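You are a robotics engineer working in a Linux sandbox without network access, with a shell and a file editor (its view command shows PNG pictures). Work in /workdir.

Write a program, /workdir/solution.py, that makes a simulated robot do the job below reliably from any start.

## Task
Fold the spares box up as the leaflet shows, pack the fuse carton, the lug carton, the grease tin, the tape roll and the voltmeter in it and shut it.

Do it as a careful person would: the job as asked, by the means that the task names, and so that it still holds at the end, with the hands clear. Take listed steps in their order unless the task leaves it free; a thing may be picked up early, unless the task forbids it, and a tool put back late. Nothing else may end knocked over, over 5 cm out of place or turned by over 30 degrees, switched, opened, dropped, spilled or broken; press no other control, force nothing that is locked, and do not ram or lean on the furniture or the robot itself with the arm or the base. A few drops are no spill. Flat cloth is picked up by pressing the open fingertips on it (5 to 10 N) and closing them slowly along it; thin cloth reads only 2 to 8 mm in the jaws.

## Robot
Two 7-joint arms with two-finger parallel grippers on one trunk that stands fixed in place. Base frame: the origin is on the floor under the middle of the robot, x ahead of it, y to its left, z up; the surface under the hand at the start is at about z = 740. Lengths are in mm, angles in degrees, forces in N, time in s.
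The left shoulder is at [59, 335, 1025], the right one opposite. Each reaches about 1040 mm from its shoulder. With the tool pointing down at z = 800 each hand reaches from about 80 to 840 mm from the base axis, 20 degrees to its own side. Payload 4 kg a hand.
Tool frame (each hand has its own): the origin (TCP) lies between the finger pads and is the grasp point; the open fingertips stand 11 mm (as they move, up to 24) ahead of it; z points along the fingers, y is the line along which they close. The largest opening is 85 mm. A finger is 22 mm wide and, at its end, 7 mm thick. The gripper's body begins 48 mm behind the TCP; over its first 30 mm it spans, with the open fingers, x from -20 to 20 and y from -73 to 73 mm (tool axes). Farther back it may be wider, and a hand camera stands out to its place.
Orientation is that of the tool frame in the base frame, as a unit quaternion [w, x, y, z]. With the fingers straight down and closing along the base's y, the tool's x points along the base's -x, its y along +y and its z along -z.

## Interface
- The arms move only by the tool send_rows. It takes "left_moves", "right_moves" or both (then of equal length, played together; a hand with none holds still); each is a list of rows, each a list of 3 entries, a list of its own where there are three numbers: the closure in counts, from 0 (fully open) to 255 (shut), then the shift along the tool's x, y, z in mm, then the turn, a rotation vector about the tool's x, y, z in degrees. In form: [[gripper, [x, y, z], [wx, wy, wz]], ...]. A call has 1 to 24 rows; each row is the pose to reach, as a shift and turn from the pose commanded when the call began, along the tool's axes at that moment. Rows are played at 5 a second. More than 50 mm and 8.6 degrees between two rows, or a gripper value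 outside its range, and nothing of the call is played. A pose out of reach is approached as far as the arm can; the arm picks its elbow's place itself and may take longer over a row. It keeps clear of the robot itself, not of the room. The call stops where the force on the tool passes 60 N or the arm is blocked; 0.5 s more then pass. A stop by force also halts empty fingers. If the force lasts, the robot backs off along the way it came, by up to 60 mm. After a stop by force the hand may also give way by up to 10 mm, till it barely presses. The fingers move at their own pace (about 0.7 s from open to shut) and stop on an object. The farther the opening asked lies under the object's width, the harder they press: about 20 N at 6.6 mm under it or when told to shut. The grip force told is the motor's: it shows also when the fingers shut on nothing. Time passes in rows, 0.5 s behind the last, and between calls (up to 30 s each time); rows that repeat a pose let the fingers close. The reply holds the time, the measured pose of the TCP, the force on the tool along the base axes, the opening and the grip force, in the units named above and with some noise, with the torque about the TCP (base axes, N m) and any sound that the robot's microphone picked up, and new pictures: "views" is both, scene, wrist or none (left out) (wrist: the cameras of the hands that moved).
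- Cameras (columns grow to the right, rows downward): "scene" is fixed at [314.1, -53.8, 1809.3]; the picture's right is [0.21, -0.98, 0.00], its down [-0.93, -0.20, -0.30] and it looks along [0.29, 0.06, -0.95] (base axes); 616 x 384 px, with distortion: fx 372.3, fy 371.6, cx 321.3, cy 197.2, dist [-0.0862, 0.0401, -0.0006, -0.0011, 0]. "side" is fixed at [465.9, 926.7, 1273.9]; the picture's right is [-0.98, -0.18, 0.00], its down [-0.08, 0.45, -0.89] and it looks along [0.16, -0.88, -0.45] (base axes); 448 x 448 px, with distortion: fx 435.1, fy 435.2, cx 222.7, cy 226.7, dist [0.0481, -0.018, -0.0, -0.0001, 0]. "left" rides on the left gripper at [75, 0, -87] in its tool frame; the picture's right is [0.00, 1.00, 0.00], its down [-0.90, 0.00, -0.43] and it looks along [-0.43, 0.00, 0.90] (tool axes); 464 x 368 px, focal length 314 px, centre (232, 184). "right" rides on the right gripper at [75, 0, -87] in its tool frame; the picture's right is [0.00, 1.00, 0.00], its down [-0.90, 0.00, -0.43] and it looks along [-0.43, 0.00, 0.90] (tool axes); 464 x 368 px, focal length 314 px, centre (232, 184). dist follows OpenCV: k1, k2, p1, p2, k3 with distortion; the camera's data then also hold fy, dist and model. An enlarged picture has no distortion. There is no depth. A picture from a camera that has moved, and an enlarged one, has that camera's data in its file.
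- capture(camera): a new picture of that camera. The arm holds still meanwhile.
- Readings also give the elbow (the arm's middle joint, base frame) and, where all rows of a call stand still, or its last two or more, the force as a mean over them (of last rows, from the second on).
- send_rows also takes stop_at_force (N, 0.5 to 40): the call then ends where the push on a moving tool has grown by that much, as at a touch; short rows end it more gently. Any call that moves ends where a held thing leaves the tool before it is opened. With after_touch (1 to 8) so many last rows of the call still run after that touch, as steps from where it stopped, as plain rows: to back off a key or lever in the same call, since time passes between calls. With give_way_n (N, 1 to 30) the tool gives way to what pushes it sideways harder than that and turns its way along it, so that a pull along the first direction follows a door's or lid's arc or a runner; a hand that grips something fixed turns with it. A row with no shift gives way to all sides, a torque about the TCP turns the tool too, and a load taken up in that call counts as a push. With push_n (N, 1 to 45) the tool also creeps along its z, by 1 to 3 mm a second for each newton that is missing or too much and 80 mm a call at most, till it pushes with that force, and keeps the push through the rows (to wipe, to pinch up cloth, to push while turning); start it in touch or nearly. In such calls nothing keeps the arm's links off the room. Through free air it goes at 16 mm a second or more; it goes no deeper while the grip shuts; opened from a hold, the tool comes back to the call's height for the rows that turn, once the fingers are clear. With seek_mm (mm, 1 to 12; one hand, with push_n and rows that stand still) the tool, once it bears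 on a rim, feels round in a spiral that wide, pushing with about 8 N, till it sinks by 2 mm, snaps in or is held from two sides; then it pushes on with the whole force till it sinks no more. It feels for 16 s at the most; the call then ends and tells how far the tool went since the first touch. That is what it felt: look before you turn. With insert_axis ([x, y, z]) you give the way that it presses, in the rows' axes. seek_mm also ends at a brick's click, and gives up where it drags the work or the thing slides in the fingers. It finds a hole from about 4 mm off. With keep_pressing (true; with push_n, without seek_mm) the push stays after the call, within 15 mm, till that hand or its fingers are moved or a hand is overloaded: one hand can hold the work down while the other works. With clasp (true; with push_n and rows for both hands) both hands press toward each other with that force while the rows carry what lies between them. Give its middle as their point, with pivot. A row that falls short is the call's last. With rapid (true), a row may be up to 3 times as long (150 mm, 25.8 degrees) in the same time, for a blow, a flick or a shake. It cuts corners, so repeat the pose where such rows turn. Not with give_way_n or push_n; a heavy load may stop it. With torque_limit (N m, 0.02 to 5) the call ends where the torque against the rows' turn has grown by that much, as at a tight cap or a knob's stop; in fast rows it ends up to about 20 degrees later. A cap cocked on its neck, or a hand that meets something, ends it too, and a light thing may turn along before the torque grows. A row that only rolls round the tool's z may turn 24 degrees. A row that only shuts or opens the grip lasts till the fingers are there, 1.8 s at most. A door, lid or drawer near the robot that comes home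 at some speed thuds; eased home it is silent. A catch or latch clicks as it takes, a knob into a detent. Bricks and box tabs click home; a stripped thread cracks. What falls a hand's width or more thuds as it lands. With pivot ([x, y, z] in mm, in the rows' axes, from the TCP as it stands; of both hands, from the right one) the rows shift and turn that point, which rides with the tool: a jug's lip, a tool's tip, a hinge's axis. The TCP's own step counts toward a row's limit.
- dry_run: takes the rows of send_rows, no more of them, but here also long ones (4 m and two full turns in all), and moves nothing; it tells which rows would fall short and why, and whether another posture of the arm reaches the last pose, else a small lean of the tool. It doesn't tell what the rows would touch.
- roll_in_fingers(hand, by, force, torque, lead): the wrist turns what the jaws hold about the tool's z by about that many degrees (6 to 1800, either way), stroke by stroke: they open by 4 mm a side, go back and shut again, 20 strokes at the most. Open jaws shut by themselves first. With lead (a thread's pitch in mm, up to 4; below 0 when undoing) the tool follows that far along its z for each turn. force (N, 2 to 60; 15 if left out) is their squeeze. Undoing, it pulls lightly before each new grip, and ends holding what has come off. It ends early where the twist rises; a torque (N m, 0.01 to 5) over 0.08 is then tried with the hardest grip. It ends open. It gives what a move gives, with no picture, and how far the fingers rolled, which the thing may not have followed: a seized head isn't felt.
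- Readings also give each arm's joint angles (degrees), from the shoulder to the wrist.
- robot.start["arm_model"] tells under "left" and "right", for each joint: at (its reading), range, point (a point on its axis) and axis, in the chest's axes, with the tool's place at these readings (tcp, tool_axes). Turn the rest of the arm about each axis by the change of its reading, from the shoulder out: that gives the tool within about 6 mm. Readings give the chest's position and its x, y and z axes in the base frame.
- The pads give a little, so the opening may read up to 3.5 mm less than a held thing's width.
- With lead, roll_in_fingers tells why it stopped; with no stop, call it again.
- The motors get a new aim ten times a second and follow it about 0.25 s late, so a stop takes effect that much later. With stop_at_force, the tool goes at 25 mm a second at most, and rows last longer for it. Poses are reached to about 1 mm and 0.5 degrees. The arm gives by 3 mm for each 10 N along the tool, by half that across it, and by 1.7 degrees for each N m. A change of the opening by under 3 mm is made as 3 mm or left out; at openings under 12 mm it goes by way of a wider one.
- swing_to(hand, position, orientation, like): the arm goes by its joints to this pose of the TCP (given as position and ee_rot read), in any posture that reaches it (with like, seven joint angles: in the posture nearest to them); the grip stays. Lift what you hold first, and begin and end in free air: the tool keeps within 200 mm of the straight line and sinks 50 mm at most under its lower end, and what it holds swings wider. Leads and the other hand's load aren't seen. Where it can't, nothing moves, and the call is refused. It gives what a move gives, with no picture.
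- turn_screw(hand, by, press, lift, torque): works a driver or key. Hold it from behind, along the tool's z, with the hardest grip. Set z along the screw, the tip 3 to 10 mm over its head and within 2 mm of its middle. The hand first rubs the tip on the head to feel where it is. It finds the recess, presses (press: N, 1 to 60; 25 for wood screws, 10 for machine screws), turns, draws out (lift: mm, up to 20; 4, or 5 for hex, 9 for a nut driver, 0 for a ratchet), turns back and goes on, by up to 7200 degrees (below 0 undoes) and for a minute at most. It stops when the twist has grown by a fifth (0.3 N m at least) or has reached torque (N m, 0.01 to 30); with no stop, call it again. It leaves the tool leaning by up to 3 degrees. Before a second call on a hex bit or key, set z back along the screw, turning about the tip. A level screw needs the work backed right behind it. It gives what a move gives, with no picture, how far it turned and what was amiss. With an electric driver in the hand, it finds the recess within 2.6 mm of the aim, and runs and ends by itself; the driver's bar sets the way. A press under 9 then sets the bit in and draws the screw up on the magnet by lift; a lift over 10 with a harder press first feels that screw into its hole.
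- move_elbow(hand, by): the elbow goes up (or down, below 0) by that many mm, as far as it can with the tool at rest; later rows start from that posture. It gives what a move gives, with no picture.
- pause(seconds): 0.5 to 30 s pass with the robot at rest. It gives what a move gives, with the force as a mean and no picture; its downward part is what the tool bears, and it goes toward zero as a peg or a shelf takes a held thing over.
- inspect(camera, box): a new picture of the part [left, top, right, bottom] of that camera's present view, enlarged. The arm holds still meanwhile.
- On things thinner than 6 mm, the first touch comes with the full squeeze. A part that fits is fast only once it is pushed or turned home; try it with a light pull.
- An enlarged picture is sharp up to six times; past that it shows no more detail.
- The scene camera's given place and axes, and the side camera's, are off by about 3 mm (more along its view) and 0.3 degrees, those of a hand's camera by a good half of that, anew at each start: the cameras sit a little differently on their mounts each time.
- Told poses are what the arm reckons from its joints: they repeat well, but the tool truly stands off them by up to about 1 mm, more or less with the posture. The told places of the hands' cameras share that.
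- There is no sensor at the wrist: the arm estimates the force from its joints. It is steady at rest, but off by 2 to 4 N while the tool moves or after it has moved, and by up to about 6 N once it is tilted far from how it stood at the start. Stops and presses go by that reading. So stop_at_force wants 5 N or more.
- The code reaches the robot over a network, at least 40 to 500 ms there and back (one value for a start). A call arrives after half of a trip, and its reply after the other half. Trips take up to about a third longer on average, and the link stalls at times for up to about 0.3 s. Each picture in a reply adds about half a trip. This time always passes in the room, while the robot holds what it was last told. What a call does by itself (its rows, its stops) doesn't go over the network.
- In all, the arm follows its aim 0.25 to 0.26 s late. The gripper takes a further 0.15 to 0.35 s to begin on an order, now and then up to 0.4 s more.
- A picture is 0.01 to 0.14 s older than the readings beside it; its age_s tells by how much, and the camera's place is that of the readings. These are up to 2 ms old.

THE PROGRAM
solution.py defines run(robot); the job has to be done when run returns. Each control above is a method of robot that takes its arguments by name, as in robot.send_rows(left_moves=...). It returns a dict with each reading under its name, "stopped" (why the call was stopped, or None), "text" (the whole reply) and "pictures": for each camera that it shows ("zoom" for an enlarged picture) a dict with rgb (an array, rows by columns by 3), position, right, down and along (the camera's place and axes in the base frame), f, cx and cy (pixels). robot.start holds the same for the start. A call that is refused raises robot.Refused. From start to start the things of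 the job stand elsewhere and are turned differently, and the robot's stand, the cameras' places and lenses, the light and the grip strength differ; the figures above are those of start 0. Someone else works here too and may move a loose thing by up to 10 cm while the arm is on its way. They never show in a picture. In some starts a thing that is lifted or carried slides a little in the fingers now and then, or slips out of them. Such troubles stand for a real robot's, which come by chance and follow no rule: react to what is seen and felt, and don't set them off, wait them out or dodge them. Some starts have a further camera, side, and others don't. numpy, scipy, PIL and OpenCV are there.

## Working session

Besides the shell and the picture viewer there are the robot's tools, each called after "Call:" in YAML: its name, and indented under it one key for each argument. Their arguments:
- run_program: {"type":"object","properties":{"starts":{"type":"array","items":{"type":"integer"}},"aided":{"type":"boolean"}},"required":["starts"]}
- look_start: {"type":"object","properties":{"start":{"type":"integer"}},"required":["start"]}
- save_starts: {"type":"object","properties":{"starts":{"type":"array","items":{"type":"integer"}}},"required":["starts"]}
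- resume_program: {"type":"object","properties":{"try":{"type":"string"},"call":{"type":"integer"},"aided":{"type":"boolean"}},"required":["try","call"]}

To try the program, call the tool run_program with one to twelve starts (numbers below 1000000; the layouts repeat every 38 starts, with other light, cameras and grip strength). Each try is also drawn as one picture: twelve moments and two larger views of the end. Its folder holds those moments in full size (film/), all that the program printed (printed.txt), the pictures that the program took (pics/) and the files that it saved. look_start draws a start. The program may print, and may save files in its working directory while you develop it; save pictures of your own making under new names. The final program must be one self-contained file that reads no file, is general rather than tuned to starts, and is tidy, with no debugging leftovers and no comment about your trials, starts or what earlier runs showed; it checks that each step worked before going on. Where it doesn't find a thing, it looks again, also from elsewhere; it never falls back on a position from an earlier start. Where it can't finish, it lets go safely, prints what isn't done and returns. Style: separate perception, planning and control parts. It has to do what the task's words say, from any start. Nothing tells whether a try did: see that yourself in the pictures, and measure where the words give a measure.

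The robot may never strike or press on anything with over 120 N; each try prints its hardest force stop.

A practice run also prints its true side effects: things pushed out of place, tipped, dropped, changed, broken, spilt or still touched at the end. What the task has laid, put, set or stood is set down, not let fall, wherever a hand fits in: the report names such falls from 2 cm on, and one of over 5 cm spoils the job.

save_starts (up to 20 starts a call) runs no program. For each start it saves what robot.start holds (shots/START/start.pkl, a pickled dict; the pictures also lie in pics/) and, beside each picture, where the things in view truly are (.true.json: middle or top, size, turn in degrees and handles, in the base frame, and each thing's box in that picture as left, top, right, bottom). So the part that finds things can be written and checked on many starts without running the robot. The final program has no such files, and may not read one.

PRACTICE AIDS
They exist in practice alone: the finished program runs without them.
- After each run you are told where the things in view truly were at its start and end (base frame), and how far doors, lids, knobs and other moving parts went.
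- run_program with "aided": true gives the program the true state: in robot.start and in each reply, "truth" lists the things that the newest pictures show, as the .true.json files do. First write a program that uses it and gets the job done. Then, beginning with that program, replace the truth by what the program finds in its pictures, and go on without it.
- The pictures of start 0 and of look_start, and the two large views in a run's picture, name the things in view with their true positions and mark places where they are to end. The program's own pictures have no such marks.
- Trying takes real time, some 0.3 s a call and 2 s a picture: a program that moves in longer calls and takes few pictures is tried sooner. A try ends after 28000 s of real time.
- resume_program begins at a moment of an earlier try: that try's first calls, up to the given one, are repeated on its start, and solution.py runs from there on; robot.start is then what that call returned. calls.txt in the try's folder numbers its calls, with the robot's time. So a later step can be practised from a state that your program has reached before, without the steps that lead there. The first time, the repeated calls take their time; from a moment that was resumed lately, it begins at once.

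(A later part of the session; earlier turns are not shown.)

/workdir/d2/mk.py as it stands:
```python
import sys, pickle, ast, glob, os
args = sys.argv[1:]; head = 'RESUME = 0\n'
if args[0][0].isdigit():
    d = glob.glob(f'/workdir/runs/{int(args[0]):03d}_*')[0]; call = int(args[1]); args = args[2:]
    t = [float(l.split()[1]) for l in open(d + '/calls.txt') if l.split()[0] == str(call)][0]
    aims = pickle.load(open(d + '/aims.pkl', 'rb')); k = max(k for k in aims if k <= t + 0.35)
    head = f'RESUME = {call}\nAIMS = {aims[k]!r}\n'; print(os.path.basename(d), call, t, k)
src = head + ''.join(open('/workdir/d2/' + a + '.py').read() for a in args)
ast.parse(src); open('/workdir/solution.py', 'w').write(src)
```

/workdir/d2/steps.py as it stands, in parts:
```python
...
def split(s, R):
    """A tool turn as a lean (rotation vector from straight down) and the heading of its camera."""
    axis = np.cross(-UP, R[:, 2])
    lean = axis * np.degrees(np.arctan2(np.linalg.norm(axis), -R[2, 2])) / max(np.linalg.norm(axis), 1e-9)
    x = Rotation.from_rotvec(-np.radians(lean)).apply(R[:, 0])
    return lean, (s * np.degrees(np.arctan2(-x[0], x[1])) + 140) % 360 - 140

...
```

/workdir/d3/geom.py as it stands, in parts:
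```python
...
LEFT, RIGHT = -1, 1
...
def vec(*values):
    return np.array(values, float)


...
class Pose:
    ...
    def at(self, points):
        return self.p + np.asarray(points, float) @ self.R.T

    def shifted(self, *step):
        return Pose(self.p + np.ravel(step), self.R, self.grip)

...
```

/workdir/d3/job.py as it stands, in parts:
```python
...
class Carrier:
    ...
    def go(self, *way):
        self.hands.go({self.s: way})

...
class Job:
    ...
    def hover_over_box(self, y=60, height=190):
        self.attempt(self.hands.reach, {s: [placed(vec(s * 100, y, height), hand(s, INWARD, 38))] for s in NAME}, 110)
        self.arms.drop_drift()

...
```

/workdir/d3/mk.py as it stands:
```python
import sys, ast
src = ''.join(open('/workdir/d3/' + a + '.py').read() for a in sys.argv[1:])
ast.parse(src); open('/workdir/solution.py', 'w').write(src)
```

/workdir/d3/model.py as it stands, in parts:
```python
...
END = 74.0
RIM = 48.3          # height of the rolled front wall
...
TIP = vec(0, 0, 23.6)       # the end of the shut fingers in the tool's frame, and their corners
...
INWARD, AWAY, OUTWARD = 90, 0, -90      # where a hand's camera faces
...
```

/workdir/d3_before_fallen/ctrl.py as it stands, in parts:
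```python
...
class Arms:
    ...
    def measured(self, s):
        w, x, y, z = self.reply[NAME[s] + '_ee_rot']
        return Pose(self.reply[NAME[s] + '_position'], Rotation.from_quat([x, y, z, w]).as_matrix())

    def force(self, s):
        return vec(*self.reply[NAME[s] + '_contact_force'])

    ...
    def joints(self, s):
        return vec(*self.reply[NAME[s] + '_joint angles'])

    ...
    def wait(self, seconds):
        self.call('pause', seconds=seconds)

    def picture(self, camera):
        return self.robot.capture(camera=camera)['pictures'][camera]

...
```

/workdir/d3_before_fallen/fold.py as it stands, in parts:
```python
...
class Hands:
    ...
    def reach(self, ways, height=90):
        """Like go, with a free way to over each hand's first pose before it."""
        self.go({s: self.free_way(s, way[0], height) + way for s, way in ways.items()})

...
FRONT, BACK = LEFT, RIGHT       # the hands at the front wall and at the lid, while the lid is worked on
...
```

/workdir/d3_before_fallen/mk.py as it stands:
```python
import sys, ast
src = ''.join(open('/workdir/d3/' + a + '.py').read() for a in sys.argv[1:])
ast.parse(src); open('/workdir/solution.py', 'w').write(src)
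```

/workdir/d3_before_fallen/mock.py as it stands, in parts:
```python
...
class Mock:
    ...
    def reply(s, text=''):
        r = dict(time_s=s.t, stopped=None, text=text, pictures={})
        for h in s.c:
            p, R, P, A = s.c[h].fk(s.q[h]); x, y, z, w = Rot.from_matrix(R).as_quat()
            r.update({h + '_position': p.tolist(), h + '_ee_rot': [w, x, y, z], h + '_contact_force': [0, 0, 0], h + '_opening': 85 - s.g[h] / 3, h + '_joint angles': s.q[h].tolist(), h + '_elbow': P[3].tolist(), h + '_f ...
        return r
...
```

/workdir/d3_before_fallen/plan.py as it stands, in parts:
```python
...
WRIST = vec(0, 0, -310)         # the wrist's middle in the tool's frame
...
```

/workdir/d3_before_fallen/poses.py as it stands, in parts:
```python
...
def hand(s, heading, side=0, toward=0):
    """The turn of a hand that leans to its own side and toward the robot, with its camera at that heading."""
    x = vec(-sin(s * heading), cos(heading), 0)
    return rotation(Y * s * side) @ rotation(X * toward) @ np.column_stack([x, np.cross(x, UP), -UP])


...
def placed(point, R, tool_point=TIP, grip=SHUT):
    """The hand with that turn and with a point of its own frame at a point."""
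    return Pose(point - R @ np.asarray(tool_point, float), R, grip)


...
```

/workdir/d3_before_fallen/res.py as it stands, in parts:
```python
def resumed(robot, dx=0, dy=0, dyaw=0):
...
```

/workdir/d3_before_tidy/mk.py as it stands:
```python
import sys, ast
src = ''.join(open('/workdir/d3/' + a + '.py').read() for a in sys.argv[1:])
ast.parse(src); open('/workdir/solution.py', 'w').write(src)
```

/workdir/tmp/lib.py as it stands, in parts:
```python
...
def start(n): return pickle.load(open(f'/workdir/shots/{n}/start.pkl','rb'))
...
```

```bash
cd /workdir; cut -c1-190 runs/056_start78/log.txt | sed -e 's/ [a-z]*=[-0-9]*//g'
```

```text
#4 382s send_ L(-101,61,190) F(1,-1,0) j-66,17,46,57 R(99,61,191) F(-3,1,2) j-75,23,59,65 B498,-56,741/-88/0 
  drift 1.4 1.1
look1 #6 382s/754 look_at_box B(498,-54,-88)e(-0,2,-0) True q59 [0.1]
> plan_grasp fuse carton Spot(x=804,,) Spot(x=497.7,.0,.4) Spot(x=466.0,.9,.4)
  (1, -88.0, -88.4)
#7 386s send_ L(-356,36,239) F(0,-1,0) j-72,19,72,73 R(43,-31,87) F(-2,0,3) op74 j-20,16,49,-41 B498,-56,741/-88/0 
look2 #8 386s/759 look_at_spare right fuse carton 3.0 (470,-103,92)e(2,-1,-0) q89 op 73.9  [0.0]
#9 387s send_ L(-356,36,239) F(1,-0,0) j-72,19,72,73 R(45,-29,47) F(-0,-1,3) op74 j-18,17,43,-42 B498,-56,741/-88/0 
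#10 388s send_ L(-356,36,239) F(1,-0,0) j-72,19,72,73 R(45,-30,48) F(-0,-0,3) op74 j-18,17,43,-42 B498,-56,741/-88/0 
look3 #11 388s/761 look_at_spare right fuse carton 3.0 (470,-103,92)e(2,-1,-0) q88 op 73.9  [0.0]
#12 389s send_ L(-356,36,239) F(1,-0,0) j-72,19,72,73 R(44,-29,38) F(-2,0,1) op74 j-18,17,42,-42 B498,-56,741/-88/0 
#13 391s send_ L(-356,36,239) F(1,-0,0) j-72,19,72,73 R(44,-29,1) F(-2,2,2) op74 j-16,19,37,-43 B498,-56,741/-88/0 
#14 393s send_ L(-356,36,239) F(1,-0,0) j-72,19,72,73 R(44,-29,1) F(-2,1,2) op66 j-16,19,37,-43 B498,-56,741/-88/0 
#15 394s send_ L(-355,36,239) F(1,-1,1) j-72,19,72,73 R(45,-29,96) F(-2,1,2) op66 j-21,16,50,-41 B498,-56,741/-88/0 
#16 395s send_ L(-356,36,239) F(1,-1,1) j-72,19,72,73 R(41,-33,70) F(-3,1,2) op66 j-20,17,46,-42 B498,-56,741/-88/0 
look4 #17 395s/773 look_at_spare right fuse carton 69 (465,-99,92)e(2,-0,-0) q88 op 65.9  [0.0]
#18 396s send_ L(-356,36,239) F(1,-1,1) j-72,19,72,73 R(41,-33,56) F(-2,-1,-1) op66 j-19,17,44,-43 B498,-56,741/-88/0 
#19 399s send_ L(-356,36,239) F(1,-1,1) j-72,19,72,73 R(42,-33,2) F(-1,0,3) op66 j-16,19,37,-44 B498,-56,741/-88/0 
#20 400s send_ L(-356,36,239) F(1,-1,1) j-72,19,72,73 R(42,-33,3) F(-1,0,3) op74 j-16,19,36,-45 B498,-56,741/-88/0 
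#21 402s send_ L(-355,36,239) F(1,-1,1) j-72,19,72,73 R(41,-33,96) F(-2,-0,-1) op74 j-20,15,50,-41 B498,-56,741/-88/0 
look5 #22 402s/783 look_at_spare right fuse carton 3.0 (465,-99,91)e(2,-0,0) q89 op 73.5  [0.0]
> plan_grasp lug carton Spot(x=804,,) Spot(x=497.7,.0,.4) Spot(x=463.0,.9,.4)
  (1, 272.0, -88.4)
#23 404s send_ L(-356,36,239) F(0,-2,0) j-72,19,72,73 R(-45,-33,86) F(-0,-1,1) op79 j-20,16,54,-49 B498,-56,741/-88/0 
look6 #24 404s/786 look_at_spare right lug carton 3.0 (465,-13,92)e(2,-0,-0) q84 op 78.8  [0.0]
#25 405s send_ L(-356,36,239) F(-0,-1,1) j-72,19,72,73 R(-46,-30,47) F(-3,-1,2) op79 j-18,17,48,-50 B498,-56,741/-88/0 
#26 406s send_ L(-356,36,239) F(-0,-1,1) j-72,19,72,73 R(-45,-31,46) F(-3,-1,1) op79 j-18,17,48,-50 B498,-56,741/-88/0 
look7 #27 406s/790 look_at_spare right lug carton 3.0 (466,-14,91)e(3,-1,-1) q74 op 78.8  [0.0]
#28 407s send_ L(-356,36,239) F(-0,-1,1) j-72,19,72,73 R(-45,-31,37) F(-3,-0,3) op79 j-18,17,47,-51 B498,-56,741/-88/0 
#29 409s send_ L(-356,36,239) F(-0,-2,1) j-72,19,72,73 R(-45,-30,-0) F(-2,-0,2) op79 j-16,18,42,-52 B498,-56,741/-88/0 
#30 411s send_ L(-356,36,239) F(-0,-2,1) j-72,19,72,73 R(-45,-30,1) F(-1,-1,4) op70 j-16,18,42,-52 B498,-56,741/-88/0 
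#31 412s send_ L(-355,36,239) F(-0,-1,1) j-72,19,72,73 R(-45,-31,96) F(0,1,-1) op70 j-20,16,55,-50 B498,-56,741/-88/0 
#32 413s send_ L(-356,36,239) F(-0,-1,1) j-72,19,72,73 R(-47,-33,69) F(-1,0,1) op70 j-19,16,51,-50 B498,-56,741/-88/0 
look8 #33 413s/806 look_at_spare right lug carton 69 (462,-11,92)e(1,0,-0) q76 op 70.3  [0.0]
#34 414s send_ L(-356,36,239) F(-0,-1,1) j-72,19,72,73 R(-46,-32,56) F(-3,-0,2) op70 j-19,17,49,-50 B498,-56,741/-88/0 
#35 417s send_ L(-356,36,239) F(-0,-1,1) j-72,19,72,73 R(-47,-33,1) F(-2,-0,0) op70 j-16,18,42,-52 B498,-56,741/-88/0 
#36 418s send_ L(-356,36,239) F(-0,-1,1) j-72,19,72,73 R(-47,-33,2) F(-2,-1,0) op77 j-16,18,42,-52 B498,-56,741/-88/0 
#37 419s send_ L(-356,36,239) F(-0,-1,1) j-72,19,72,73 R(-46,-33,96) F(-1,0,1) op77 j-19,15,55,-49 B498,-56,741/-88/0 
look9 #38 419s/817 look_at_spare right lug carton 3.0 (463,-11,91)e(2,-1,-1) q85 op 76.9  [0.0]
#39 423s send_ L(-306,34,339) F(0,-0,2) j-74,13,84,68 R(195,15,340) F(-3,-1,2) j-71,10,83,70 B498,-56,741/-88/0 
#40 427s swing L(-305,32,341) F(1,-1,0) j-2,-24,87,99 R(194,15,340) F(-2,1,2) j-71,10,83,70 B498,-56,741/-88/0 
#41 431s swing L(-305,32,340) F(1,-1,1) j-2,-24,87,99 R(194,15,340) F(-2,0,2) j-2,-24,87,99 B498,-56,741/-88/0 
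look10 #44 431s/837 survey B(498,-54,-88)e(-0,2,-0) t(564,-300,180)e(1,3,-0) v(672,-287,2)e(-0,3,-1) f(462,-94,90)e(-1,5,-1) l(460,-2,91)e(-1,8,-1) g(597,108,180)e(-1,2,-0) S[804 200  92]  [
> plan_grasp grease tin Spot(x=804,,) Spot(x=497.7,.0,.4) Spot(x=524.0,.7,.4)
  (-1, 179.8, 141.6)
#45 435s send_ L(-160,105,90) F(-0,-1,1) op62 j5,-4,62,70 R(245,14,240) F(-1,0,3) j-1,-24,75,111 B498,-56,741/-88/0 
look11 #46 435s/841 look_at_spare left grease tin 0 (596,106,127)e(-2,-0,-0) q74 op 62.4  [0.1]
#47 436s send_ L(-158,104,50) F(0,-1,-0) op62 j4,-4,57,70 R(245,14,240) F(-2,1,2) j-1,-24,75,111 B498,-56,741/-88/0 
#48 437s send_ L(-159,104,28) F(-1,-0,1) op62 j4,-4,54,70 R(245,14,240) F(-2,1,2) j-1,-24,75,111 B498,-56,741/-88/0 
look12 #49 437s/845 look_at_spare left grease tin 0 (596,105,94)e(-2,-1,0) q57 op 62.4  [0.1]
#50 438s send_ L(-158,103,24) F(-1,-1,0) op62 j4,-4,53,70 R(245,14,240) F(-2,1,2) j-1,-24,75,111 B498,-56,741/-88/0 
#51 440s send_ L(-158,104,0) F(-1,1,1) op62 j4,-4,51,70 R(245,14,240) F(-2,1,2) j-1,-24,75,111 B498,-56,741/-88/0 
#52 442s send_ L(-158,104,1) F(-0,1,1) op48 j4,-4,51,70 R(245,14,240) F(-2,1,3) j-1,-24,75,111 B498,-56,741/-88/0 
#53 443s send_ L(-158,103,95) F(-0,-1,-1) op48 j5,-4,62,70 R(245,14,240) F(-2,1,3) j-1,-24,75,111 B498,-56,741/-88/0 
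#54 445s send_ L(-62,27,72) F(1,-1,1) op48 j-21,18,59,80 R(245,14,240) F(-2,2,3) j-1,-24,75,111 B498,-56,741/-88/0 
look13 #55 445s/859 look_at_spare left grease tin 69 (523,10,168)e(-1,3,0) q46 op 47.7  [0.1]
#56 446s send_ L(-61,28,59) F(-1,-0,2) op48 j-21,19,57,80 R(245,14,240) F(-2,1,3) j-1,-24,75,111 B498,-56,741/-88/0 
#57 449s send_ L(-62,28,5) F(-1,-1,-0) op48 j-20,20,51,79 R(245,14,240) F(-2,1,3) j-1,-24,75,111 B498,-56,741/-88/0 
#58 450s send_ L(-62,28,6) F(-1,-1,0) op56 j-20,20,51,79 R(245,14,240) F(-2,1,3) j-1,-24,75,111 B498,-56,741/-88/0 
#59 451s send_ L(-62,28,96) F(0,-0,1) op56 j-22,18,62,81 R(245,14,240) F(-2,1,2) j-1,-24,75,111 B498,-56,741/-88/0 
look14 #60 451s/871 look_at_spare left grease tin 3.0 (524,9,139)e(0,2,-0) q98 op 56.1  [0.1]
> plan_grasp tape roll Spot(x=804,,) Spot(x=497.7,.0,.4) Spot(x=527.6,.6,.5)
  (1, 374.9, 47.5)
#61 454s send_ L(-355,35,240) F(2,-1,1) j-2,-24,75,111 R(247,57,89) F(0,-0,2) op66 j3,-2,52,104 B498,-56,741/-88/0 
look15 #62 454s/877 look_at_spare right tape roll 0 (563,-301,150)e(0,2,0) q84 op 65.9  [0.0]
#63 456s send_ L(-355,35,240) F(2,-0,1) j-2,-24,75,111 R(246,57,50) F(-2,-1,0) op66 j4,-4,46,105 B498,-56,741/-88/0 
#64 457s send_ L(-355,35,240) F(2,-0,2) j-2,-24,75,111 R(247,56,28) F(-1,0,2) op66 j4,-4,43,105 B498,-56,741/-88/0 
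look16 #65 457s/881 look_at_spare right tape roll 0 (563,-300,105)e(0,3,0) q81 op 65.9  [0.0]
#66 458s send_ L(-355,35,240) F(2,-0,2) j-2,-24,75,111 R(246,57,22) F(-1,-1,4) op66 j4,-4,43,105 B498,-56,741/-88/0 
#67 459s send_ L(-355,35,240) F(2,-0,2) j-2,-24,75,111 R(247,56,-0) F(-1,0,2) op66 j3,-4,40,105 B498,-56,741/-88/0 
#68 461s send_ L(-355,35,240) F(2,-0,2) j-2,-24,75,111 R(247,56,-0) F(-1,0,2) op52 j3,-4,40,105 B498,-56,741/-88/0 
#69 462s send_ L(-355,35,240) F(1,-1,2) j-2,-24,75,111 R(246,56,95) F(-1,-1,2) op52 j4,-3,53,104 B498,-56,741/-88/0 
#70 465s send_ L(-355,35,240) F(1,-1,1) j-2,-24,75,111 R(-7,30,72) F(-2,-0,0) op52 j-20,17,56,94 B498,-56,741/-88/0 
look17 #71 465s/895 look_at_spare right tape roll 69 (529,-50,129)e(-0,0,0) q73 op 52.1  [0.0]
#72 466s send_ L(-355,35,240) F(1,-1,1) j-2,-24,75,111 R(-6,29,59) F(-2,-1,2) op52 j-20,17,54,94 B498,-56,741/-88/0 
#73 469s send_ L(-355,35,240) F(1,-1,1) j-2,-24,75,111 R(-6,29,5) F(-1,1,1) op52 j-18,19,48,92 B498,-56,741/-88/0 
#74 470s send_ L(-355,35,240) F(1,-1,1) j-2,-24,75,111 R(-6,29,5) F(-1,1,1) op59 j-18,19,48,92 B498,-56,741/-88/0 
#75 471s send_ L(-355,35,240) F(1,-1,1) j-2,-24,75,111 R(-6,29,95) F(-2,-0,2) op59 j-20,16,58,95 B498,-56,741/-88/0 
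look18 #76 471s/906 look_at_spare right tape roll 3.0 (528,-50,117)e(-1,1,0) q64 op 58.8  [0.0]
> plan_grasp voltmeter Spot(x=804,,) Spot(x=497.7,.0,.4) Spot(x=524.4,.2,.5)
  (1, 272.4, 271.6)
#77 476s send_ L(-355,35,240) F(0,-1,1) j-2,-24,75,111 R(237,165,92) F(-1,-1,2) op50 j37,-31,71,17 B498,-56,741/-88/0 
look19 #78 476s/911 look_at_spare right voltmeter 0 (675,-290,3)e(3,-0,0) q76 op 49.6  [0.0]
#79 477s send_ L(-355,35,240) F(1,-1,2) j-2,-24,75,111 R(240,168,52) F(-2,-1,0) op50 j36,-33,67,19 B498,-56,741/-88/0 
#80 478s send_ L(-355,35,240) F(1,-1,1) j-2,-24,75,111 R(240,169,31) F(-3,-1,3) op50 j36,-33,65,20 B498,-56,741/-88/0 
look20 #81 478s/916 look_at_spare right voltmeter 0 (675,-290,3)e(3,-0,-0) q73 op 49.6  [0.0]
#82 479s send_ L(-355,35,240) F(1,-1,1) j-2,-24,75,111 R(240,168,29) F(-3,-0,3) op50 j36,-33,65,20 B498,-56,741/-88/0 
#83 481s send_ L(-355,35,240) F(1,-1,1) j-2,-24,75,111 R(240,168,2) F(-1,-0,2) op50 j34,-34,62,20 B498,-56,741/-88/0 
#84 482s send_ L(-355,35,240) F(1,-1,1) j-2,-24,75,111 R(240,168,4) F(-1,-1,2) op36 j35,-34,62,20 B498,-56,741/-88/0 
#85 483s send_ L(-355,35,240) F(1,-1,1) j-2,-24,75,111 R(241,168,95) F(-4,-1,0) op36 j38,-31,72,18 B498,-56,741/-88/0 
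#86 485s send_ L(-355,35,240) F(0,-0,1) j-2,-24,75,111 R(58,24,74) F(-1,-1,1) op36 j39,-32,57,3 B498,-56,741/-88/0 
look21 #87 485s/931 look_at_spare right voltmeter 69 (522,-115,2)e(1,-2,0) q76 op 35.9  [0.0]
#88 486s send_ L(-355,35,240) F(0,-1,1) j-2,-24,75,111 R(58,24,61) F(-2,-2,2) op36 j38,-32,55,3 B498,-56,741/-88/0 
#89 489s send_ L(-355,35,240) F(0,-0,1) j-2,-24,75,111 R(58,24,8) F(-2,-0,0) op36 j34,-35,48,6 B498,-56,741/-88/0 
#90 490s send_ L(-355,35,240) F(0,-0,1) j-2,-24,75,111 R(58,24,7) F(-2,-0,1) op43 j34,-35,48,6 B498,-56,741/-88/0 
#91 492s send_ L(-355,35,240) F(0,-0,1) j-2,-24,75,111 R(58,24,96) F(-4,-2,2) op43 j39,-30,59,1 B498,-56,741/-88/0 
look22 #92 492s/941 look_at_spare right voltmeter 3.0 (524,-114,2)e(3,-0,-0) q78 op 42.8  [0.0]
#93 495s send_ L(-101,61,190) F(0,-0,1) j-12,-39,53,101 R(98,60,191) F(-4,0,1) j-51,-5,55,86 B498,-56,741/-88/0 
  drift 0.1 0.7
look23 #95 495s/948 look_at_box B(498,-53,-89)e(-0,3,-1) True q57 [0.1]
look24 #97 495s/950 look_into_box ['fuse carton', 'lug carton', 'grease tin', 'tape roll', 'voltmeter'] 85 86 83 83 65 86 75 79 80 68  [0.2]
> lower_lid 16 0
#98 500s send_ L(2,-64,113) F(-1,-1,0) j48,0,24,-62 R(77,228,11) F(-3,1,1) j-47,-3,64,99 B497,-55,741/-88/0  left hand out of reach, appro
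> withdraw
#99 501s send_ L(1,-63,113) F(-1,-0,0) j48,0,24,-62 R(77,228,10) F(-3,1,1) j-47,-3,64,99 B497,-55,741/-88/0 
#100 502s send_ L(1,-83,142) F(-0,-0,-0) j51,2,28,-63 R(103,227,33) F(-4,0,2) j-47,-3,67,99 B497,-55,741/-88/0 
#101 503s send_ L(1,-84,142) F(-0,-0,-0) j51,1,28,-63 R(108,224,130) F(-2,1,1) j-48,-5,73,93 B498,-54,741/-87/0 
#102 507s send_ L(-98,62,226) F(0,0,1) j-34,-21,52,85 R(101,57,225) F(-1,-1,1) j-51,-6,60,85 B498,-54,741/-87/0 
  drift 1.1 0.3
look25 #104 507s/971 look_at_box B(497,-52,-87)e(-1,2,-0) True q58/16/1/58 [2.7]
> lower_lid 14.0 10.2
#105 516s send_ L(8,-70,50) F(-5,-8,27) j40,25,16,-96 R(75,225,11) F(-3,-1,2) j-47,-4,66,100 B498,-54,741/-87/0  the left forearm leant on 
#106 519s send_ L(8,-70,50) F(-4,-7,27) j40,25,16,-96 R(75,71,138) F(-1,1,2) j-54,-7,48,96 B499,-54,741/-87/0  the left forearm leant
#107 521s send_ L(9,-70,50) F(-4,-6,26) j40,25,16,-96 R(74,3,105) F(0,0,1) j-56,-7,37,100 B499,-54,741/-87/0  the left forearm leant o
#108 522s send_ L(7,-137,117) F(-0,-1,-1) j36,33,31,-103 R(74,3,105) F(-1,0,1) j-56,-7,37,100 B499,-54,741/-87/0  the left forearm lea
look26 #110 522s/1006 look_at_box B(499,-54,-87)e(0,-0,-0) True q10/16/57/58 [1.3]
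> tuck_flap
#111 528s send_ L(-3,-59,93) F(-0,1,2) op39 j-44,53,57,-4 R(74,3,104) F(-2,0,0) j-56,-7,37,100 B499,-54,741/-87/0 
#112 530s send_ L(-3,-59,93) F(-1,-0,2) op39 j-44,53,57,-4 R(75,71,125) F(-3,1,1) j-54,-6,47,97 B499,-54,741/-87/0 
#113 533s send_ L(-3,-58,93) F(-1,-0,2) op39 j-44,53,57,-4 R(-2,86,20) F(-1,4,2) j-2,-34,43,12 B498,-54,741/-87/0 
#114 536s send_ L(-2,-37,56) F(-2,-4,5) op39 j-32,72,49,-27 R(-2,87,20) F(-2,5,2) j-2,-34,43,12 B497,-54,741/-87/0 
#115 539s send_ L(-1,-54,35) F(-0,-0,4) op76 j-47,46,60,8 R(-4,90,20) F(-3,0,1) j-2,-34,43,12 B493,-54,741/-88/0 
#116 542s pause L(-1,-54,35) F(-0,-0,3) op76 j-47,46,60,8 R(-4,90,20) F(-3,0,2) j-2,-34,43,12 B493,-54,741/-88/0 
#117 545s send_ L(-1,-85,224) F(1,-1,0) op76 j-55,34,82,14 R(156,92,219) F(-1,-0,2) j1,-27,74,13 B493,-54,741/-88/0 
#118 548s send_ L(-102,63,225) F(-0,0,2) j-76,26,51,48 R(97,66,224) F(-1,-0,1) j-72,16,62,68 B493,-54,741/-88/0 
  drift 0.4 0.6
look27 #120 548s/1081 look_at_box B(494,-52,-88)e(1,2,0) True q65/89/93/87 [1.7]
```

```bash
cd /workdir; grep -o "the left forearm.*" runs/056_start78/log.txt; echo; grep -c "leant\|out of reach" runs/05[0-4]*/log.txt | grep -v ":0"; echo; for r in runs/052_* runs/054_*; do echo $r $(grep -B4 -A1 "> lower_lid" $r/log.txt | grep "^#" | sed -E 's/.* L\(([^)]*)\) F\([^)]*\)( op[0-9]+)? (j[-0-9,]*) R\([^)]*\) F\([^)]*\)( op[0-9]+)? (j[-0-9,]*).*/L\3 R\5 |/'); done; grep -l "leant" runs/*/log.txt
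```

```text
the left forearm leant on something, up to 21 N
the left forearm leant on something, up to 22 N
the left forearm leant on something, up to 23 N
the left forearm leant on something, up to 21 N

runs/054_start76/log.txt:4
runs/054_start77/log.txt:1
runs/054_start79/log.txt:1
runs/054_start85/log.txt:1

runs/052_start101 Lj-61,10,45,63 Rj-72,20,58,66 | Lj39,30,16,-100 Rj-69,22,67,89 |
runs/052_start102 Lj-78,34,52,46 Rj-53,-2,55,84 | Lj19,64,26,-128 Rj-49,-0,64,98 |
runs/052_start42 Lj-80,35,52,45 Rj-53,-1,54,82 | Lj17,69,26,-134 Rj-50,0,64,97 |
runs/052_start67 Lj-71,24,47,51 Rj-72,19,58,68 | Lj28,49,22,-117 Rj-68,21,66,90 |
runs/052_start68 Lj-83,41,54,40 Rj-53,-1,56,84 | Lj16,64,28,-128 Rj-50,0,67,98 |
runs/052_start69 Lj-76,30,49,47 Rj-74,21,57,65 | Lj22,60,24,-127 Rj-71,24,65,87 |
runs/052_start70 Lj-67,17,46,58 Rj-50,-5,55,86 | Lj35,43,16,-111 Rj-47,-3,64,99 |
runs/052_start72 Lj-64,13,47,62 Rj-66,12,54,72 | Lj40,34,13,-102 Rj-63,15,62,91 |
runs/052_start73 Lj-65,15,46,59 Rj-74,22,58,65 | Lj34,40,18,-108 Rj-71,24,66,88 |
runs/052_start74 Lj-59,7,44,64 Rj-49,-6,58,88 | Lj39,27,18,-98 Rj-46,-4,68,100 |
runs/052_start75 Lj-67,17,46,58 Rj-69,16,56,69 | Lj34,44,17,-113 Rj-66,19,64,89 |
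runs/052_start90 Lj-69,22,47,54 Rj-56,0,55,83 | Lj30,46,20,-114 Rj-51,2,64,97 |
runs/054_start76 Lj-47,-7,44,75 Rj-82,30,62,60 | Lj39,24,18,-95 Rj-78,32,69,86 |
runs/054_start77 Lj-51,-2,44,72 Rj-80,28,60,61 | Lj40,24,16,-94 Rj-77,31,68,85 |
runs/054_start78
runs/054_start79 Lj-48,-8,45,78 Rj-51,-5,54,86 | Lj38,35,15,-105 Rj-47,-3,62,99 |
runs/054_start81 Lj-50,-4,46,75 Rj-82,32,59,57 | Lj40,30,14,-99 Rj-80,34,67,83 |
runs/054_start83 Lj-52,5,40,58 Rj-48,-6,64,98 | Lj32,21,33,-93 Rj-44,-5,75,106 |
runs/054_start84 Lj-58,5,45,67 Rj-60,5,55,78 | Lj39,31,16,-101 Rj-56,7,63,95 |
runs/054_start85 Lj-38,-18,47,85 Rj-60,5,54,78 | Lj40,28,15,-98 Rj-55,6,64,95 |
runs/054_start76/log.txt
runs/054_start77/log.txt
runs/054_start79/log.txt
runs/054_start85/log.txt
runs/056_start78/log.txt
```

```bash
cd /workdir; grep -n "leant\|out of reach" runs/054*/log.txt | sed -e 's/ [a-z]*=[-0-9]*//g' | cut -c1-250; cat tmp/sm.py; cat runs/054_start76/printed.txt; ls dev d2
```

```text
runs/054_start76/log.txt:241:#215 421s send_ L(10,-70,50) F(-7,-7,27) j39,24,18,-95 R(76,228,11) F(-2,1,2) j-78,32,69,86 B496,-81,741/-89/0  the left forearm leant on something, up to 10 N
runs/054_start76/log.txt:242:#216 424s send_ L(9,-70,50) F(-6,-7,27) j39,24,18,-95 R(78,87,137) F(-0,2,2) j-82,32,56,67 B496,-81,741/-88/0  the left forearm leant on something, up to 13 N
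runs/054_start76/log.txt:243:#217 427s send_ L(10,-70,50) F(-6,-6,26) j39,24,18,-95 R(76,2,105) F(-1,2,3) j-79,34,44,64 B496,-81,741/-88/0  the left forearm leant on something, up to 12 N
runs/054_start76/log.txt:244:#218 429s send_ L(8,-136,118) F(-0,0,-1) j33,32,32,-102 R(76,3,105) F(-1,2,3) j-79,34,44,64 B496,-81,741/-88/0  the left forearm leant on something, up to 10 N
runs/054_start77/log.txt:231:#205 392s send_ L(12,-70,51) F(-4,-5,30) j40,24,16,-94 R(76,88,137) F(1,2,1) j-79,28,54,69 B496,-64,741/-88/0  the left forearm leant on something, up to 4 N
runs/054_start79/log.txt:270:#243 496s send_ L(10,-70,49) F(-4,-6,28) j38,35,15,-105 R(76,88,137) F(0,0,1) j-54,-8,47,95 B488,-52,741/-88/0  the left forearm leant on something, up to 5 N
runs/054_start85/log.txt:276:#247 468s send_ L(11,-70,50) F(-3,-5,31) j40,28,15,-98 R(77,87,137) F(2,3,1) j-61,3,49,87 B497,-51,741/-88/0  the left forearm leant on something, up to 5 N
import sys,glob,re,collections
for d in sorted(glob.glob(f'runs/{sys.argv[1]}_start*')):
    L=open(d+'/log.txt').read().split('\n')
    c=collections.Counter(l.split()[1] for l in L if l.startswith('> '))
    usual=dict(plan_route=1,tilt_by_edge=1,tilt_by_side=1,fold_side=2,fold_ear=4,roll_front_wall=1,squeeze_front_wall=1,press_tabs=1,fold_flap=1,fold_wing=2,lower_lid=1,tuck_flap=1)
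    dr=max([float(x) for l in L if l.startswith('  drift') for x in l.split()[1:]] or [0])
    q=min(int(m) for l in L if 'look_at_box' in l for m in re.findall(r' q(\d+)',l))
    F=max(sum(float(v)**2 for v in m.split(','))**.5 for l in L for m in re.findall(r'F\(([-\d,]+)\)',l))
    print(d[5:],{k:v for k,v in c.items() if v!=usual.get(k)},'drift',dr,'F%.0f'%F,[l.split('heard:')[1].strip() for l in L if 'heard' in l], 'False' if any('look_at_box' in l and ' False' in l for l in L) else '')
The box is folded, packed and shut.
d2:
ctrl.py
dbg.py
e1.py
fold.py
geom.py
mk.py
mk.sh
steps.py

dev:
e1.py
e2.py
e3.py
e4.py
e5.py
e6.py
kin.py
lib0.py
mk.sh
```

```bash
cd /workdir; cat dev/kin.py | head -80; python - <<'EOF'
import pickle,glob,numpy as np
np.set_printoptions(precision=2,suppress=True)
f=sorted(glob.glob('shots/*/start.pkl'))[0]; d=pickle.load(open(f,'rb'))
m=d['arm_model']['left']
print(type(m), m.keys() if isinstance(m,dict) else '')
for k,v in m.items(): print(k,v)
EOF
cat > d3/r1.py <<'EOF'

def run(robot):
    job = resumed(robot)
    A = job.arms
    print(A.reply['left_elbow'], A.reply['right_elbow'], A.joints(LEFT), A.joints(RIGHT))
    ims = {}
    for c in ('scene', 'side'):
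        try: cv2.imwrite(c + '_x.png', A.picture(c)['rgb'][:, :, ::-1])
        except robot.Refused: pass
    A.wait(0.5); print(A.reply['text'])
EOF
python d3/mk.py geom model see poses plan ctrl fold job dbg dbg2 res r1
```

```text
def rodr(a, t):
    x, y, z = a; c, s = np.cos(t), np.sin(t); C = 1 - c
    return np.array([[c + x * x * C, x * y * C - z * s, x * z * C + y * s],
                     [y * x * C + z * s, c + y * y * C, y * z * C - x * s],
                     [z * x * C - y * s, z * y * C + x * s, c + z * z * C]])
def logR(R):
    return Rot.from_matrix(R).as_rotvec()

class Chain:
    def __init__(s, start, hand):
        m = start['arm_model'][hand]
        s.side = 1 if hand == 'left' else -1
        s.at = np.array(m['at']); s.P = np.array(m['point']) + start['chest position']; s.A = np.array([unit(a) for a in m['axis']])
        s.tcp = np.array(m['tcp']) + start['chest position']; s.T = np.array(m['tool_axes']).T
        s.lo, s.hi = np.array(m['range']).T
    def fk(s, q):
        R = np.eye(3); t = np.zeros(3); P = np.empty((7, 3)); A = np.empty((7, 3))
        d = np.radians(q - s.at)
        for j in range(7):
            P[j] = R @ s.P[j] + t; A[j] = R @ s.A[j]
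            R = R @ rodr(s.A[j], d[j]); t = P[j] - R @ s.P[j]
        return R @ s.tcp + t, R @ s.T, P, A
    def ik(s, p, R, q0, pull=None, iters=60):
        q = np.array(q0, float)
        for i in range(iters):
            p1, R1, P, A = s.fk(q)
            e = np.r_[(p - p1) / 300, logR(R @ R1.T)]
            J = np.vstack([np.cross(A, p1 - P).T / 300, A.T])
            Ji = J.T @ np.linalg.inv(J @ J.T + 1e-4 * np.eye(6))
            dq = Ji @ e
            if pull is not None and i < iters - 8:
                dq += (np.eye(7) - Ji @ J) @ pull(q)
            elif np.abs(e).max() < 1e-4: break
            dq *= min(1, 0.4 / max(1e-9, np.abs(dq).max()))
            q = np.clip(q + np.degrees(dq), s.lo + 1, s.hi - 1)
        p1, R1, P, A = s.fk(q)
        return q, np.linalg.norm(p - p1) + 5 * np.degrees(np.linalg.norm(logR(R @ R1.T)))
    def best(s, p, R):
        mid = np.array([0, 35, -25, 85, 0, 50, 0.]); w = np.array([.1, .1, .5, .1, .2, .3, .05])
        pull = lambda q: -np.radians(q - mid) * w
        out = []
        for q7 in (-120, 0, 120):
            for q5 in (-90, 0, 90):
                q, e = s.ik(p, R, [0, 40, -20, 85, q5, 55, q7], pull, 30)
                if e < 1: out.append((np.sum(w * (q - mid) ** 2), q))
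        return min(out, key=lambda a: a[0])[1] if out else None

def swing(g, h, p, R):
    q = Chain(ARM, h).best(np.array(p, float), R)
    kw = {} if q is None else dict(like=[float(v) for v in q])
    r = g.r.swing_to(hand=h, position=[float(v) for v in p], orientation=[float(v) for v in R2quat(R)], **kw); g.n += 1
    g.note(r); g.sync(h)
    print('#', g.n, 'swing', h, q, '->', r[h + '_joint angles'], g.cmd[h][0] - p, r['stopped'], r['time_s'])
    return r

ARM = {'arm_model': {'left': {'at': [21.89, 22.99, 38.47, 83.38, -14.4, 78.53, -162.87], 'range': [[-175.0, 175.0], [-126.0, 126.0], [-175.0, 175.0], [2.0, 145.0], [-175.0, 175.0], [-117.0, 117.0], [-175.0, 175.0]], 'point': [[60.0, 330.0, -128.4], [62.0, 335.0, 0.0], [140.6, 310.3, 193.7], [218.4, 273.7, 385.8], [415.1, 328.1, 343.1], [514.4, 358.6, 322.1], [514.6, 358.4, 154.7]], 'axis': [[0.0, 0.0, -1.0], [0.3728, 0.9279, 0.0], [0.3624, -0.1456, 0.9206], [-0.2396, 0.94, 0.243], [0.9365, 0.2898, -0.1976], [-0.2958, 0.9553, -0.0008], [0.0014, -0.0004, -1.0]], 'slides': [False, False, False, False, False, False, False], 'tcp': [514.8, 358.3, 12.6], 'tool_axes': [[-1.0, -0.0014, -0.0014], [-0.0014, 1.0, -0.0004], [0.0014, -0.0004, -1.0]]}, 'right': {'at': [4.5, 35.06, -34.47, 76.07, 19.68, 74.81, 140.78], 'range': [[-175.0, 175.0], [-126.0, 126.0], [-175.0, 175.0], [2.0, 145.0], [-175.0, 175.0], [-117.0, 117.0], [-175.0, 175.0]], 'point': [[60.0, -330.0, -128.4], [60.4, -335.4, 0.0], [181.4, -332.2, 172.2], [298.5, -317.7, 346.5], [451.0, -185.6, 293.9], [530.1, -120.8, 266.1], [529.9, -120.7, 98.6]], 'axis': [[0.0, 0.0, 1.0], [-0.0785, 0.9969, 0.0], [-0.5726, -0.0451, -0.8186], [-0.5266, 0.7855, 0.3251], [-0.7477, -0.6099, 0.2625], [-0.6321, 0.7749, 0.0001], [0.0004, 0.0002, 1.0]], 'slides': [False, False, False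, False, False, False, False], 'tcp': [529.8, -120.8, -43.4], 'tool_axes': [[-1.0, 0.0003, 0.0004], [0.0003, 1.0, -0.0002], [-0.0004, -0.0002, -1.0]]}}, 'chest position': [0.0, -0.2, 1024.8]}
<class 'dict'> dict_keys(['at', 'range', 'point', 'axis', 'slides', 'tcp', 'tool_axes'])
at [-10.65, 25.83, -39.97, 81.19, 16.56, 78.91, 150.33]
range [[-175.0, 175.0], [-126.0, 126.0], [-175.0, 175.0], [2.0, 145.0], [-175.0, 175.0], [-117.0, 117.0], [-175.0, 175.0]]
point [[60.0, 330.0, -128.4], [59.0, 335.3, 0.0], [147.9, 358.5, 189.4], [235.3, 369.9, 380.5], [410.3, 263.3, 342.3], [500.5, 211.7, 321.9], [500.5, 211.5, 154.5]]
axis [[0.0, 0.0, -1.0], [-0.1849, 0.9828, 0.0], [0.4281, 0.0805, 0.9001], [0.4267, 0.86, -0.2799], [0.8528, -0.4856, -0.1921], [0.4948, 0.869, -0.0002], [0.0002, -0.0003, -1.0]]
slides [False, False, False, False, False, False, False]
tcp [500.5, 211.4, 12.4]
tool_axes [[-1.0, -0.0003, -0.0002], [-0.0003, 1.0, -0.0003], [0.0002, -0.0003, -1.0]]
```

Call:
resume_program:
  try: "054_start76"
  call: 214
  aided: true

```text
start 76: the program ran to its end; ended at 418 s after 6 calls; force stops 0; side effects: none; picture: runs/057_start76/film.png
truly, at the start (base frame, mm): spares box middle [515.0, -73.0, 741.0], turned -80.0 degrees; fuse carton middle [511.0, 184.0, 749.0], turned 29.0 degrees; spares box inside top [517.0, -72.0, 743.0], turned -80.0 degrees; lug carton middle [663.0, 295.0, 750.0], turned 3.0 degrees; grease tin middle [597.0, 187.0, 749.0], turned 16.0 degrees; tape roll middle [417.0, -280.0, 749.0], turned 30.0 degrees; voltmeter middle [690.0, -243.0, 750.0], turned 143.0 degrees; spares box right front ear middle [438.0, -212.0, 741.0], turned to -0.0 degrees (shut 90.0, open 0.0); spares box right side middle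 [536.0, -195.0, 741.0], turned to 0.0 degrees (shut 90.0, open 0.0); spares box right back ear middle [631.0, -178.0, 741.0], turned to 0.0 degrees (shut 90.0, open 0.0); spares box front wall middle [420.0, -89.0, 741.0], turned to -0.0 degrees (shut 90.0, open 0.0); spares box left side middle [494.0, 50.0, 741.0], turned to 0.0 degrees (shut 90.0, open 0.0); spares box wall top middle [394.0, -93.0, 741.0], turned to -0.0 degrees (shut 90.0, open 0.0); spares box left front ear middle [396.0, 33.0, 741.0], turned to -0.0 degrees (shut 90.0, open 0.0); spares box inner wall middle [369.0, -98.0, 741.0], turned to -0.0 degrees (shut 90.0, open 0.0); spares box left back ear middle [589.0, 66.0, 741.0], turned to 0.0 degrees (shut 90.0, open 0.0)
truly, at the end (base frame, mm): spares box middle [496.0, -81.0, 741.0], turned -89.0 degrees; fuse carton middle [464.0, -127.0, 752.0], turned 91.0 degrees; spares box inside top [498.0, -81.0, 743.0], turned -89.0 degrees; lug carton middle [461.0, -38.0, 753.0], turned 91.0 degrees; grease tin middle [523.0, -20.0, 752.0], turned 53.0 degrees; tape roll middle [526.0, -76.0, 752.0], turned 77.0 degrees; voltmeter middle [526.0, -139.0, 753.0], turned -180.0 degrees; spares box left back ear middle [566.0, -4.0, 764.0], turned to 87.9 degrees (shut 90.0, open 0.0); spares box right back ear middle [570.0, -156.0, 764.0], turned to 86.0 degrees (shut 90.0, open 0.0); spares box left side middle [494.0, 20.0, 764.0], turned to 89.7 degrees (shut 90.0, open 0.0); spares box right side middle [498.0, -183.0, 764.0], turned to 89.0 degrees (shut 90.0, open 0.0); spares box left lid wing middle [677.0, 18.0, 789.0], turned to 93.0 degrees (shut 90.0, open 0.0); spares box right lid wing middle [681.0, -176.0, 789.0], turned to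 86.3 degrees (shut 90.0, open 0.0); spares box right front ear middle [427.0, -156.0, 765.0], turned to 89.6 degrees (shut 90.0, open 0.0); spares box left front ear middle [424.0, -10.0, 764.0], turned to 89.6 degrees (shut 90.0, open 0.0); spares box back wall middle [592.0, -79.0, 747.0], turned to 15.3 degrees (shut 90.0, open 0.0)
truly, parts that move: spares box right front ear turns from 90 (shut) to 0 (open) degrees: -0 at the start, -35.1 to 150.7 on the way, 89.6 at the end; spares box right side turns from 90 (shut) to 0 (open) degrees: 0 at the start, -0.1 to 148.5 on the way, 89 at the end; spares box right back ear turns from 90 (shut) to 0 (open) degrees: 0 at the start, -35 to 151.1 on the way, 86 at the end; spares box front wall turns from 90 (shut) to 0 (open) degrees: -0 at the start, -0 to 90.8 on the way, 89.4 at the end; spares box left side turns from 90 (shut) to 0 (open) degrees: 0 at the start, -0.1 to 147.3 on the way, 89.7 at the end; spares box wall top turns from 90 (shut) to 0 (open) degrees: -0 at the start, -0 to 87.9 on the way, 84.3 at the end; spares box left front ear turns from 90 (shut) to 0 (open) degrees: -0 at the start, -30.2 to 152.9 on the way, 89.6 at the end; spares box inner wall turns from 90 (shut) to 0 (open) degrees: -0 at the start, -0 to 109.3 on the way, 94.7 at the end
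[339.0, 412.1, 1328.9] [326.1, -590.9, 1221.1] [-14.9  44.3 -47.2  88.   -6.8  44.4  74.6] [-42.7  63.1 -81.6  87.1  30.2  61.8  60.3]
time_s: 418.2
left_position: [554.1, 34.7, 948.2]
left_ee_rot: [0.229, 0.674, -0.663, 0.232]
left_contact_force: [-0.2, -2.3, -3.2]
left_mean force: [-0.3, -2.33, -3.24]
left_wrist_torque: [-0.15, 0.07, -0.16]
left_opening: 0.0
left_finger_force: 33.6
left_joint angles: [-14.9, 44.3, -47.2, 88.0, -6.8, 44.4, 74.6]
left_elbow: [339.0, 412.1, 1328.9]
right_position: [557.7, -194.2, 948.5]
right_ee_rot: [-0.231, 0.663, 0.676, 0.226]
right_contact_force: [1.9, 1.0, 1.0]
right_mean force: [1.97, 0.99, 1.0]
right_wrist_torque: [-0.14, 0.07, 0.28]
right_opening: 0.0
right_finger_force: 34.1
right_joint angles: [-42.7, 63.1, -81.6, 87.1, 30.2, 61.8, 60.3]
right_elbow: [326.1, -590.9, 1221.1]
chest position: [-0.0, 0.1, 1025.0]
chest axes: [[1.0, 0.0, 0.0], [0.0, 1.0, 0.0], [0.0, 0.0, 1.0]]
```

```bash
cd /workdir; cat > d3/r1.py <<'EOF'

def run(robot):
    job = resumed(robot)
    A = job.arms; h = job.hands
    def show(tag):
        print(tag, A.reply['left_elbow'], A.joints(LEFT), 'wrist', A.measured(LEFT).at(WRIST), A.force(LEFT), [l for l in A.reply['text'].split('\n') if 'leant' in l or 'reach' in l])
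    def pics(tag):
        for c in ('scene', 'side', 'left'):
            try: cv2.imwrite(f'{c}_{tag}.png', A.picture(c)['rgb'][:, :, ::-1])
            except robot.Refused: pass
    for side, toward in ((25, 33), (15, 36), (0, 38)):
        hold = [placed(vec(BACK * 10, -END, RIM + z), hand(FRONT, AWAY, side, toward), TIP - 5 * X) for z in (12, 2, -8, -16)]
        h.reach({FRONT: hold}, 110); show((side, toward)); pics(side)
        h.go({FRONT: [hold[1], hold[1].shifted(0, -30, 30), hold[1].shifted(0, -65, 65)]}); show('off')
        job.hover_over_box(); show('hover')
EOF
python d3/mk.py geom model see poses plan ctrl fold job dbg dbg2 res r1
```

```text
(no output)
```

Call:
resume_program:
  try: "054_start76"
  call: 214
  aided: true

```text
start 76: the program ran to its end; ended at 459 s after 27 calls; force stops 0; side effects: none; picture: runs/058_start76/film.png
truly, at the start (base frame, mm): spares box middle [515.0, -73.0, 741.0], turned -80.0 degrees; fuse carton middle [511.0, 184.0, 749.0], turned 29.0 degrees; spares box inside top [517.0, -72.0, 743.0], turned -80.0 degrees; lug carton middle [663.0, 295.0, 750.0], turned 3.0 degrees; grease tin middle [597.0, 187.0, 749.0], turned 16.0 degrees; tape roll middle [417.0, -280.0, 749.0], turned 30.0 degrees; voltmeter middle [690.0, -243.0, 750.0], turned 143.0 degrees; spares box right front ear middle [438.0, -212.0, 741.0], turned to -0.0 degrees (shut 90.0, open 0.0); spares box right side middle [536.0, -195.0, 741.0], turned to 0.0 degrees (shut 90.0, open 0.0); spares box right back ear middle [631.0, -178.0, 741.0], turned to 0.0 degrees (shut 90.0, open 0.0); spares box front wall middle [420.0, -89.0, 741.0], turned to -0.0 degrees (shut 90.0, open 0.0); spares box left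 side middle [494.0, 50.0, 741.0], turned to 0.0 degrees (shut 90.0, open 0.0); spares box wall top middle [394.0, -93.0, 741.0], turned to -0.0 degrees (shut 90.0, open 0.0); spares box left front ear middle [396.0, 33.0, 741.0], turned to -0.0 degrees (shut 90.0, open 0.0); spares box inner wall middle [369.0, -98.0, 741.0], turned to -0.0 degrees (shut 90.0, open 0.0); spares box left back ear middle [589.0, 66.0, 741.0], turned to 0.0 degrees (shut 90.0, open 0.0)
truly, at the end (base frame, mm): spares box middle [497.0, -82.0, 741.0], turned -89.0 degrees; fuse carton middle [465.0, -127.0, 752.0], turned 91.0 degrees; spares box inside top [499.0, -82.0, 743.0], turned -89.0 degrees; lug carton middle [461.0, -39.0, 753.0], turned 91.0 degrees; grease tin middle [523.0, -20.0, 752.0], turned 53.0 degrees; tape roll middle [526.0, -76.0, 752.0], turned 77.0 degrees; voltmeter middle [527.0, -140.0, 753.0], turned -180.0 degrees; spares box wall top middle [426.0, -83.0, 787.0], turned to 83.7 degrees (shut 90.0, open 0.0); spares box inner wall middle [430.0, -83.0, 765.0], turned to 95.3 degrees (shut 90.0, open 0.0); spares box front wall middle [423.0, -83.0, 764.0], turned to 89.4 degrees (shut 90.0, open 0.0); spares box left side middle [495.0, 20.0, 764.0], turned to 89.7 degrees (shut 90.0, open 0.0); spares box left back ear middle [567.0, -4.0, 764.0], turned to 87.9 degrees (shut 90.0, open 0.0); spares box right back ear middle [571.0, -157.0, 764.0], turned to 86.0 degrees (shut 90.0, open 0.0); spares box right side middle [499.0, -184.0, 764.0], turned to 89.0 degrees (shut 90.0, open 0.0); spares box right lid wing middle [681.0, -176.0, 789.0], turned to 86.3 degrees (shut 90.0, open 0.0); spares box back wall middle [593.0, -80.0, 747.0], turned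 to 15.3 degrees (shut 90.0, open 0.0)
truly, parts that move: spares box right front ear turns from 90 (shut) to 0 (open) degrees: -0 at the start, -0 to 90 on the way, 89.6 at the end; spares box right side turns from 90 (shut) to 0 (open) degrees: 0 at the start, 0 to 89 on the way, 89 at the end; spares box right back ear turns from 90 (shut) to 0 (open) degrees: 0 at the start, 0 to 86 on the way, 86 at the end; spares box front wall turns from 90 (shut) to 0 (open) degrees: -0 at the start, -0 to 90.5 on the way, 89.4 at the end; spares box left side turns from 90 (shut) to 0 (open) degrees: 0 at the start, 0 to 89.7 on the way, 89.7 at the end; spares box wall top turns from 90 (shut) to 0 (open) degrees: -0 at the start, -0 to 84.3 on the way, 83.7 at the end; spares box left front ear turns from 90 (shut) to 0 (open) degrees: -0 at the start, -0 to 90 on the way, 90 at the end; spares box inner wall turns from 90 (shut) to 0 (open) degrees: -0 at the start, -0 to 95.3 on the way, 95.3 at the end
(25, 33) [240.2, 117.0, 1340.2] [ 51.   41.7 -11.5 124.5 -45.5 -35.  -17.1] wrist [ 238.3   26.  1038.8] [-3.6  7.2 24.7] []
off [150.0, 152.9, 1395.9] [ 64.6  28.2  -5.7 127.2 -69.8 -27.6  -1.9] wrist [ 176.4   22.8 1111.2] [ 1.3  1.2 -2.4] []
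hover [335.1, 404.8, 1334.9] [-13.9  43.2 -44.9  88.2  -9.5  44.3  76.7] wrist [ 549.7  225.4 1192.9] [ 0.1 -2.  -1.6] []
(15, 36) [67.9, 24.1, 1314.0] [ 89.8  46.1  36.7 118.7 -31.6  -7.3 -43.2] wrist [ 226.   -22.2 1047.4] [-3.7  7.5 27.8] []
off [124.0, 129.1, 1389.0] [ 73.6  30.    0.1 119.4 -99.7 -31.3  28.6] wrist [ 163.9  -25.7 1118.9] [ 0.5  1.  -1.8] []
#15 442s send_ L(-59,-39,151) F(0,-0,-1) j-119,-90,-117,176 R(99,60,190) F(-1,1,1) j-82,30,61,60 wt=84 ls=90 iw=95 fw=89 lbe=88 rbe=86 rs=89 rlw=86 rfe=90 B497,-82,741/-89/0  left hand out of reach, approached as far as the arm can: row 13 (row 13: joint 6, 7 at its end (1 is at the shoulder); short by 18.0 mm and 5.0 degrees)
hover [468.9, 259.9, 1097.9] [  11.8   80.8 -118.6   78.3  -93.5 -117.5  175.4] wrist [ 451.8   -9.2 1259.4] [ 0.3  0.1 -1.7] []
(0, 38) [258.0, 85.1, 1304.2] [ 52.1  48.8 -26.6 104.3 -96.5 -55.8  42.9] wrist [ 218.4  -95.9 1050.9] [-4.9  7.3 24.5] []
off [217.0, 112.9, 1350.1] [  55.5   39.9  -32.1  105.9 -107.7  -62.    48.2] wrist [ 157.8  -95.3 1122. ] [ 0.6  1.1 -1.8] []
#24 456s send_ L(-53,-44,149) F(0,0,-1) j-117,-91,-118,175 R(99,60,190) F(-1,2,2) j-82,31,62,60 wt=84 iw=95 fw=89 ls=90 rbe=86 lbe=88 rs=89 rfe=90 rlw=86 B497,-82,741/-89/0  left hand out of reach, approached as far as the arm can: row 11 (row 11: joint 6, 7 at its end (1 is at the shoulder); short by 26.0 mm and 8.0 degrees)
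#26 458s send_ L(-54,-46,173) F(-0,-0,-2) j-116,-93,-118,176 R(121,59,218) F(-0,-1,2) j-84,29,66,61 wt=84 iw=95 fw=89 ls=90 lbe=88 rfe=90 rbe=86 rs=89 rlw=86 B497,-82,741/-89/0  left hand out of reach, approached as far as the arm can: row 1 (row 1: joint 6, 7 at its end (1 is at the shoulder); short by 12.0 mm and 0.0 degrees)
hover [466.9, 245.9, 1094.9] [  13.7   81.2 -116.3   76.6  -93.2 -117.6  175.7] wrist [ 451.7  -29.5 1245.8] [-0.3  0.2 -1.7] []
```

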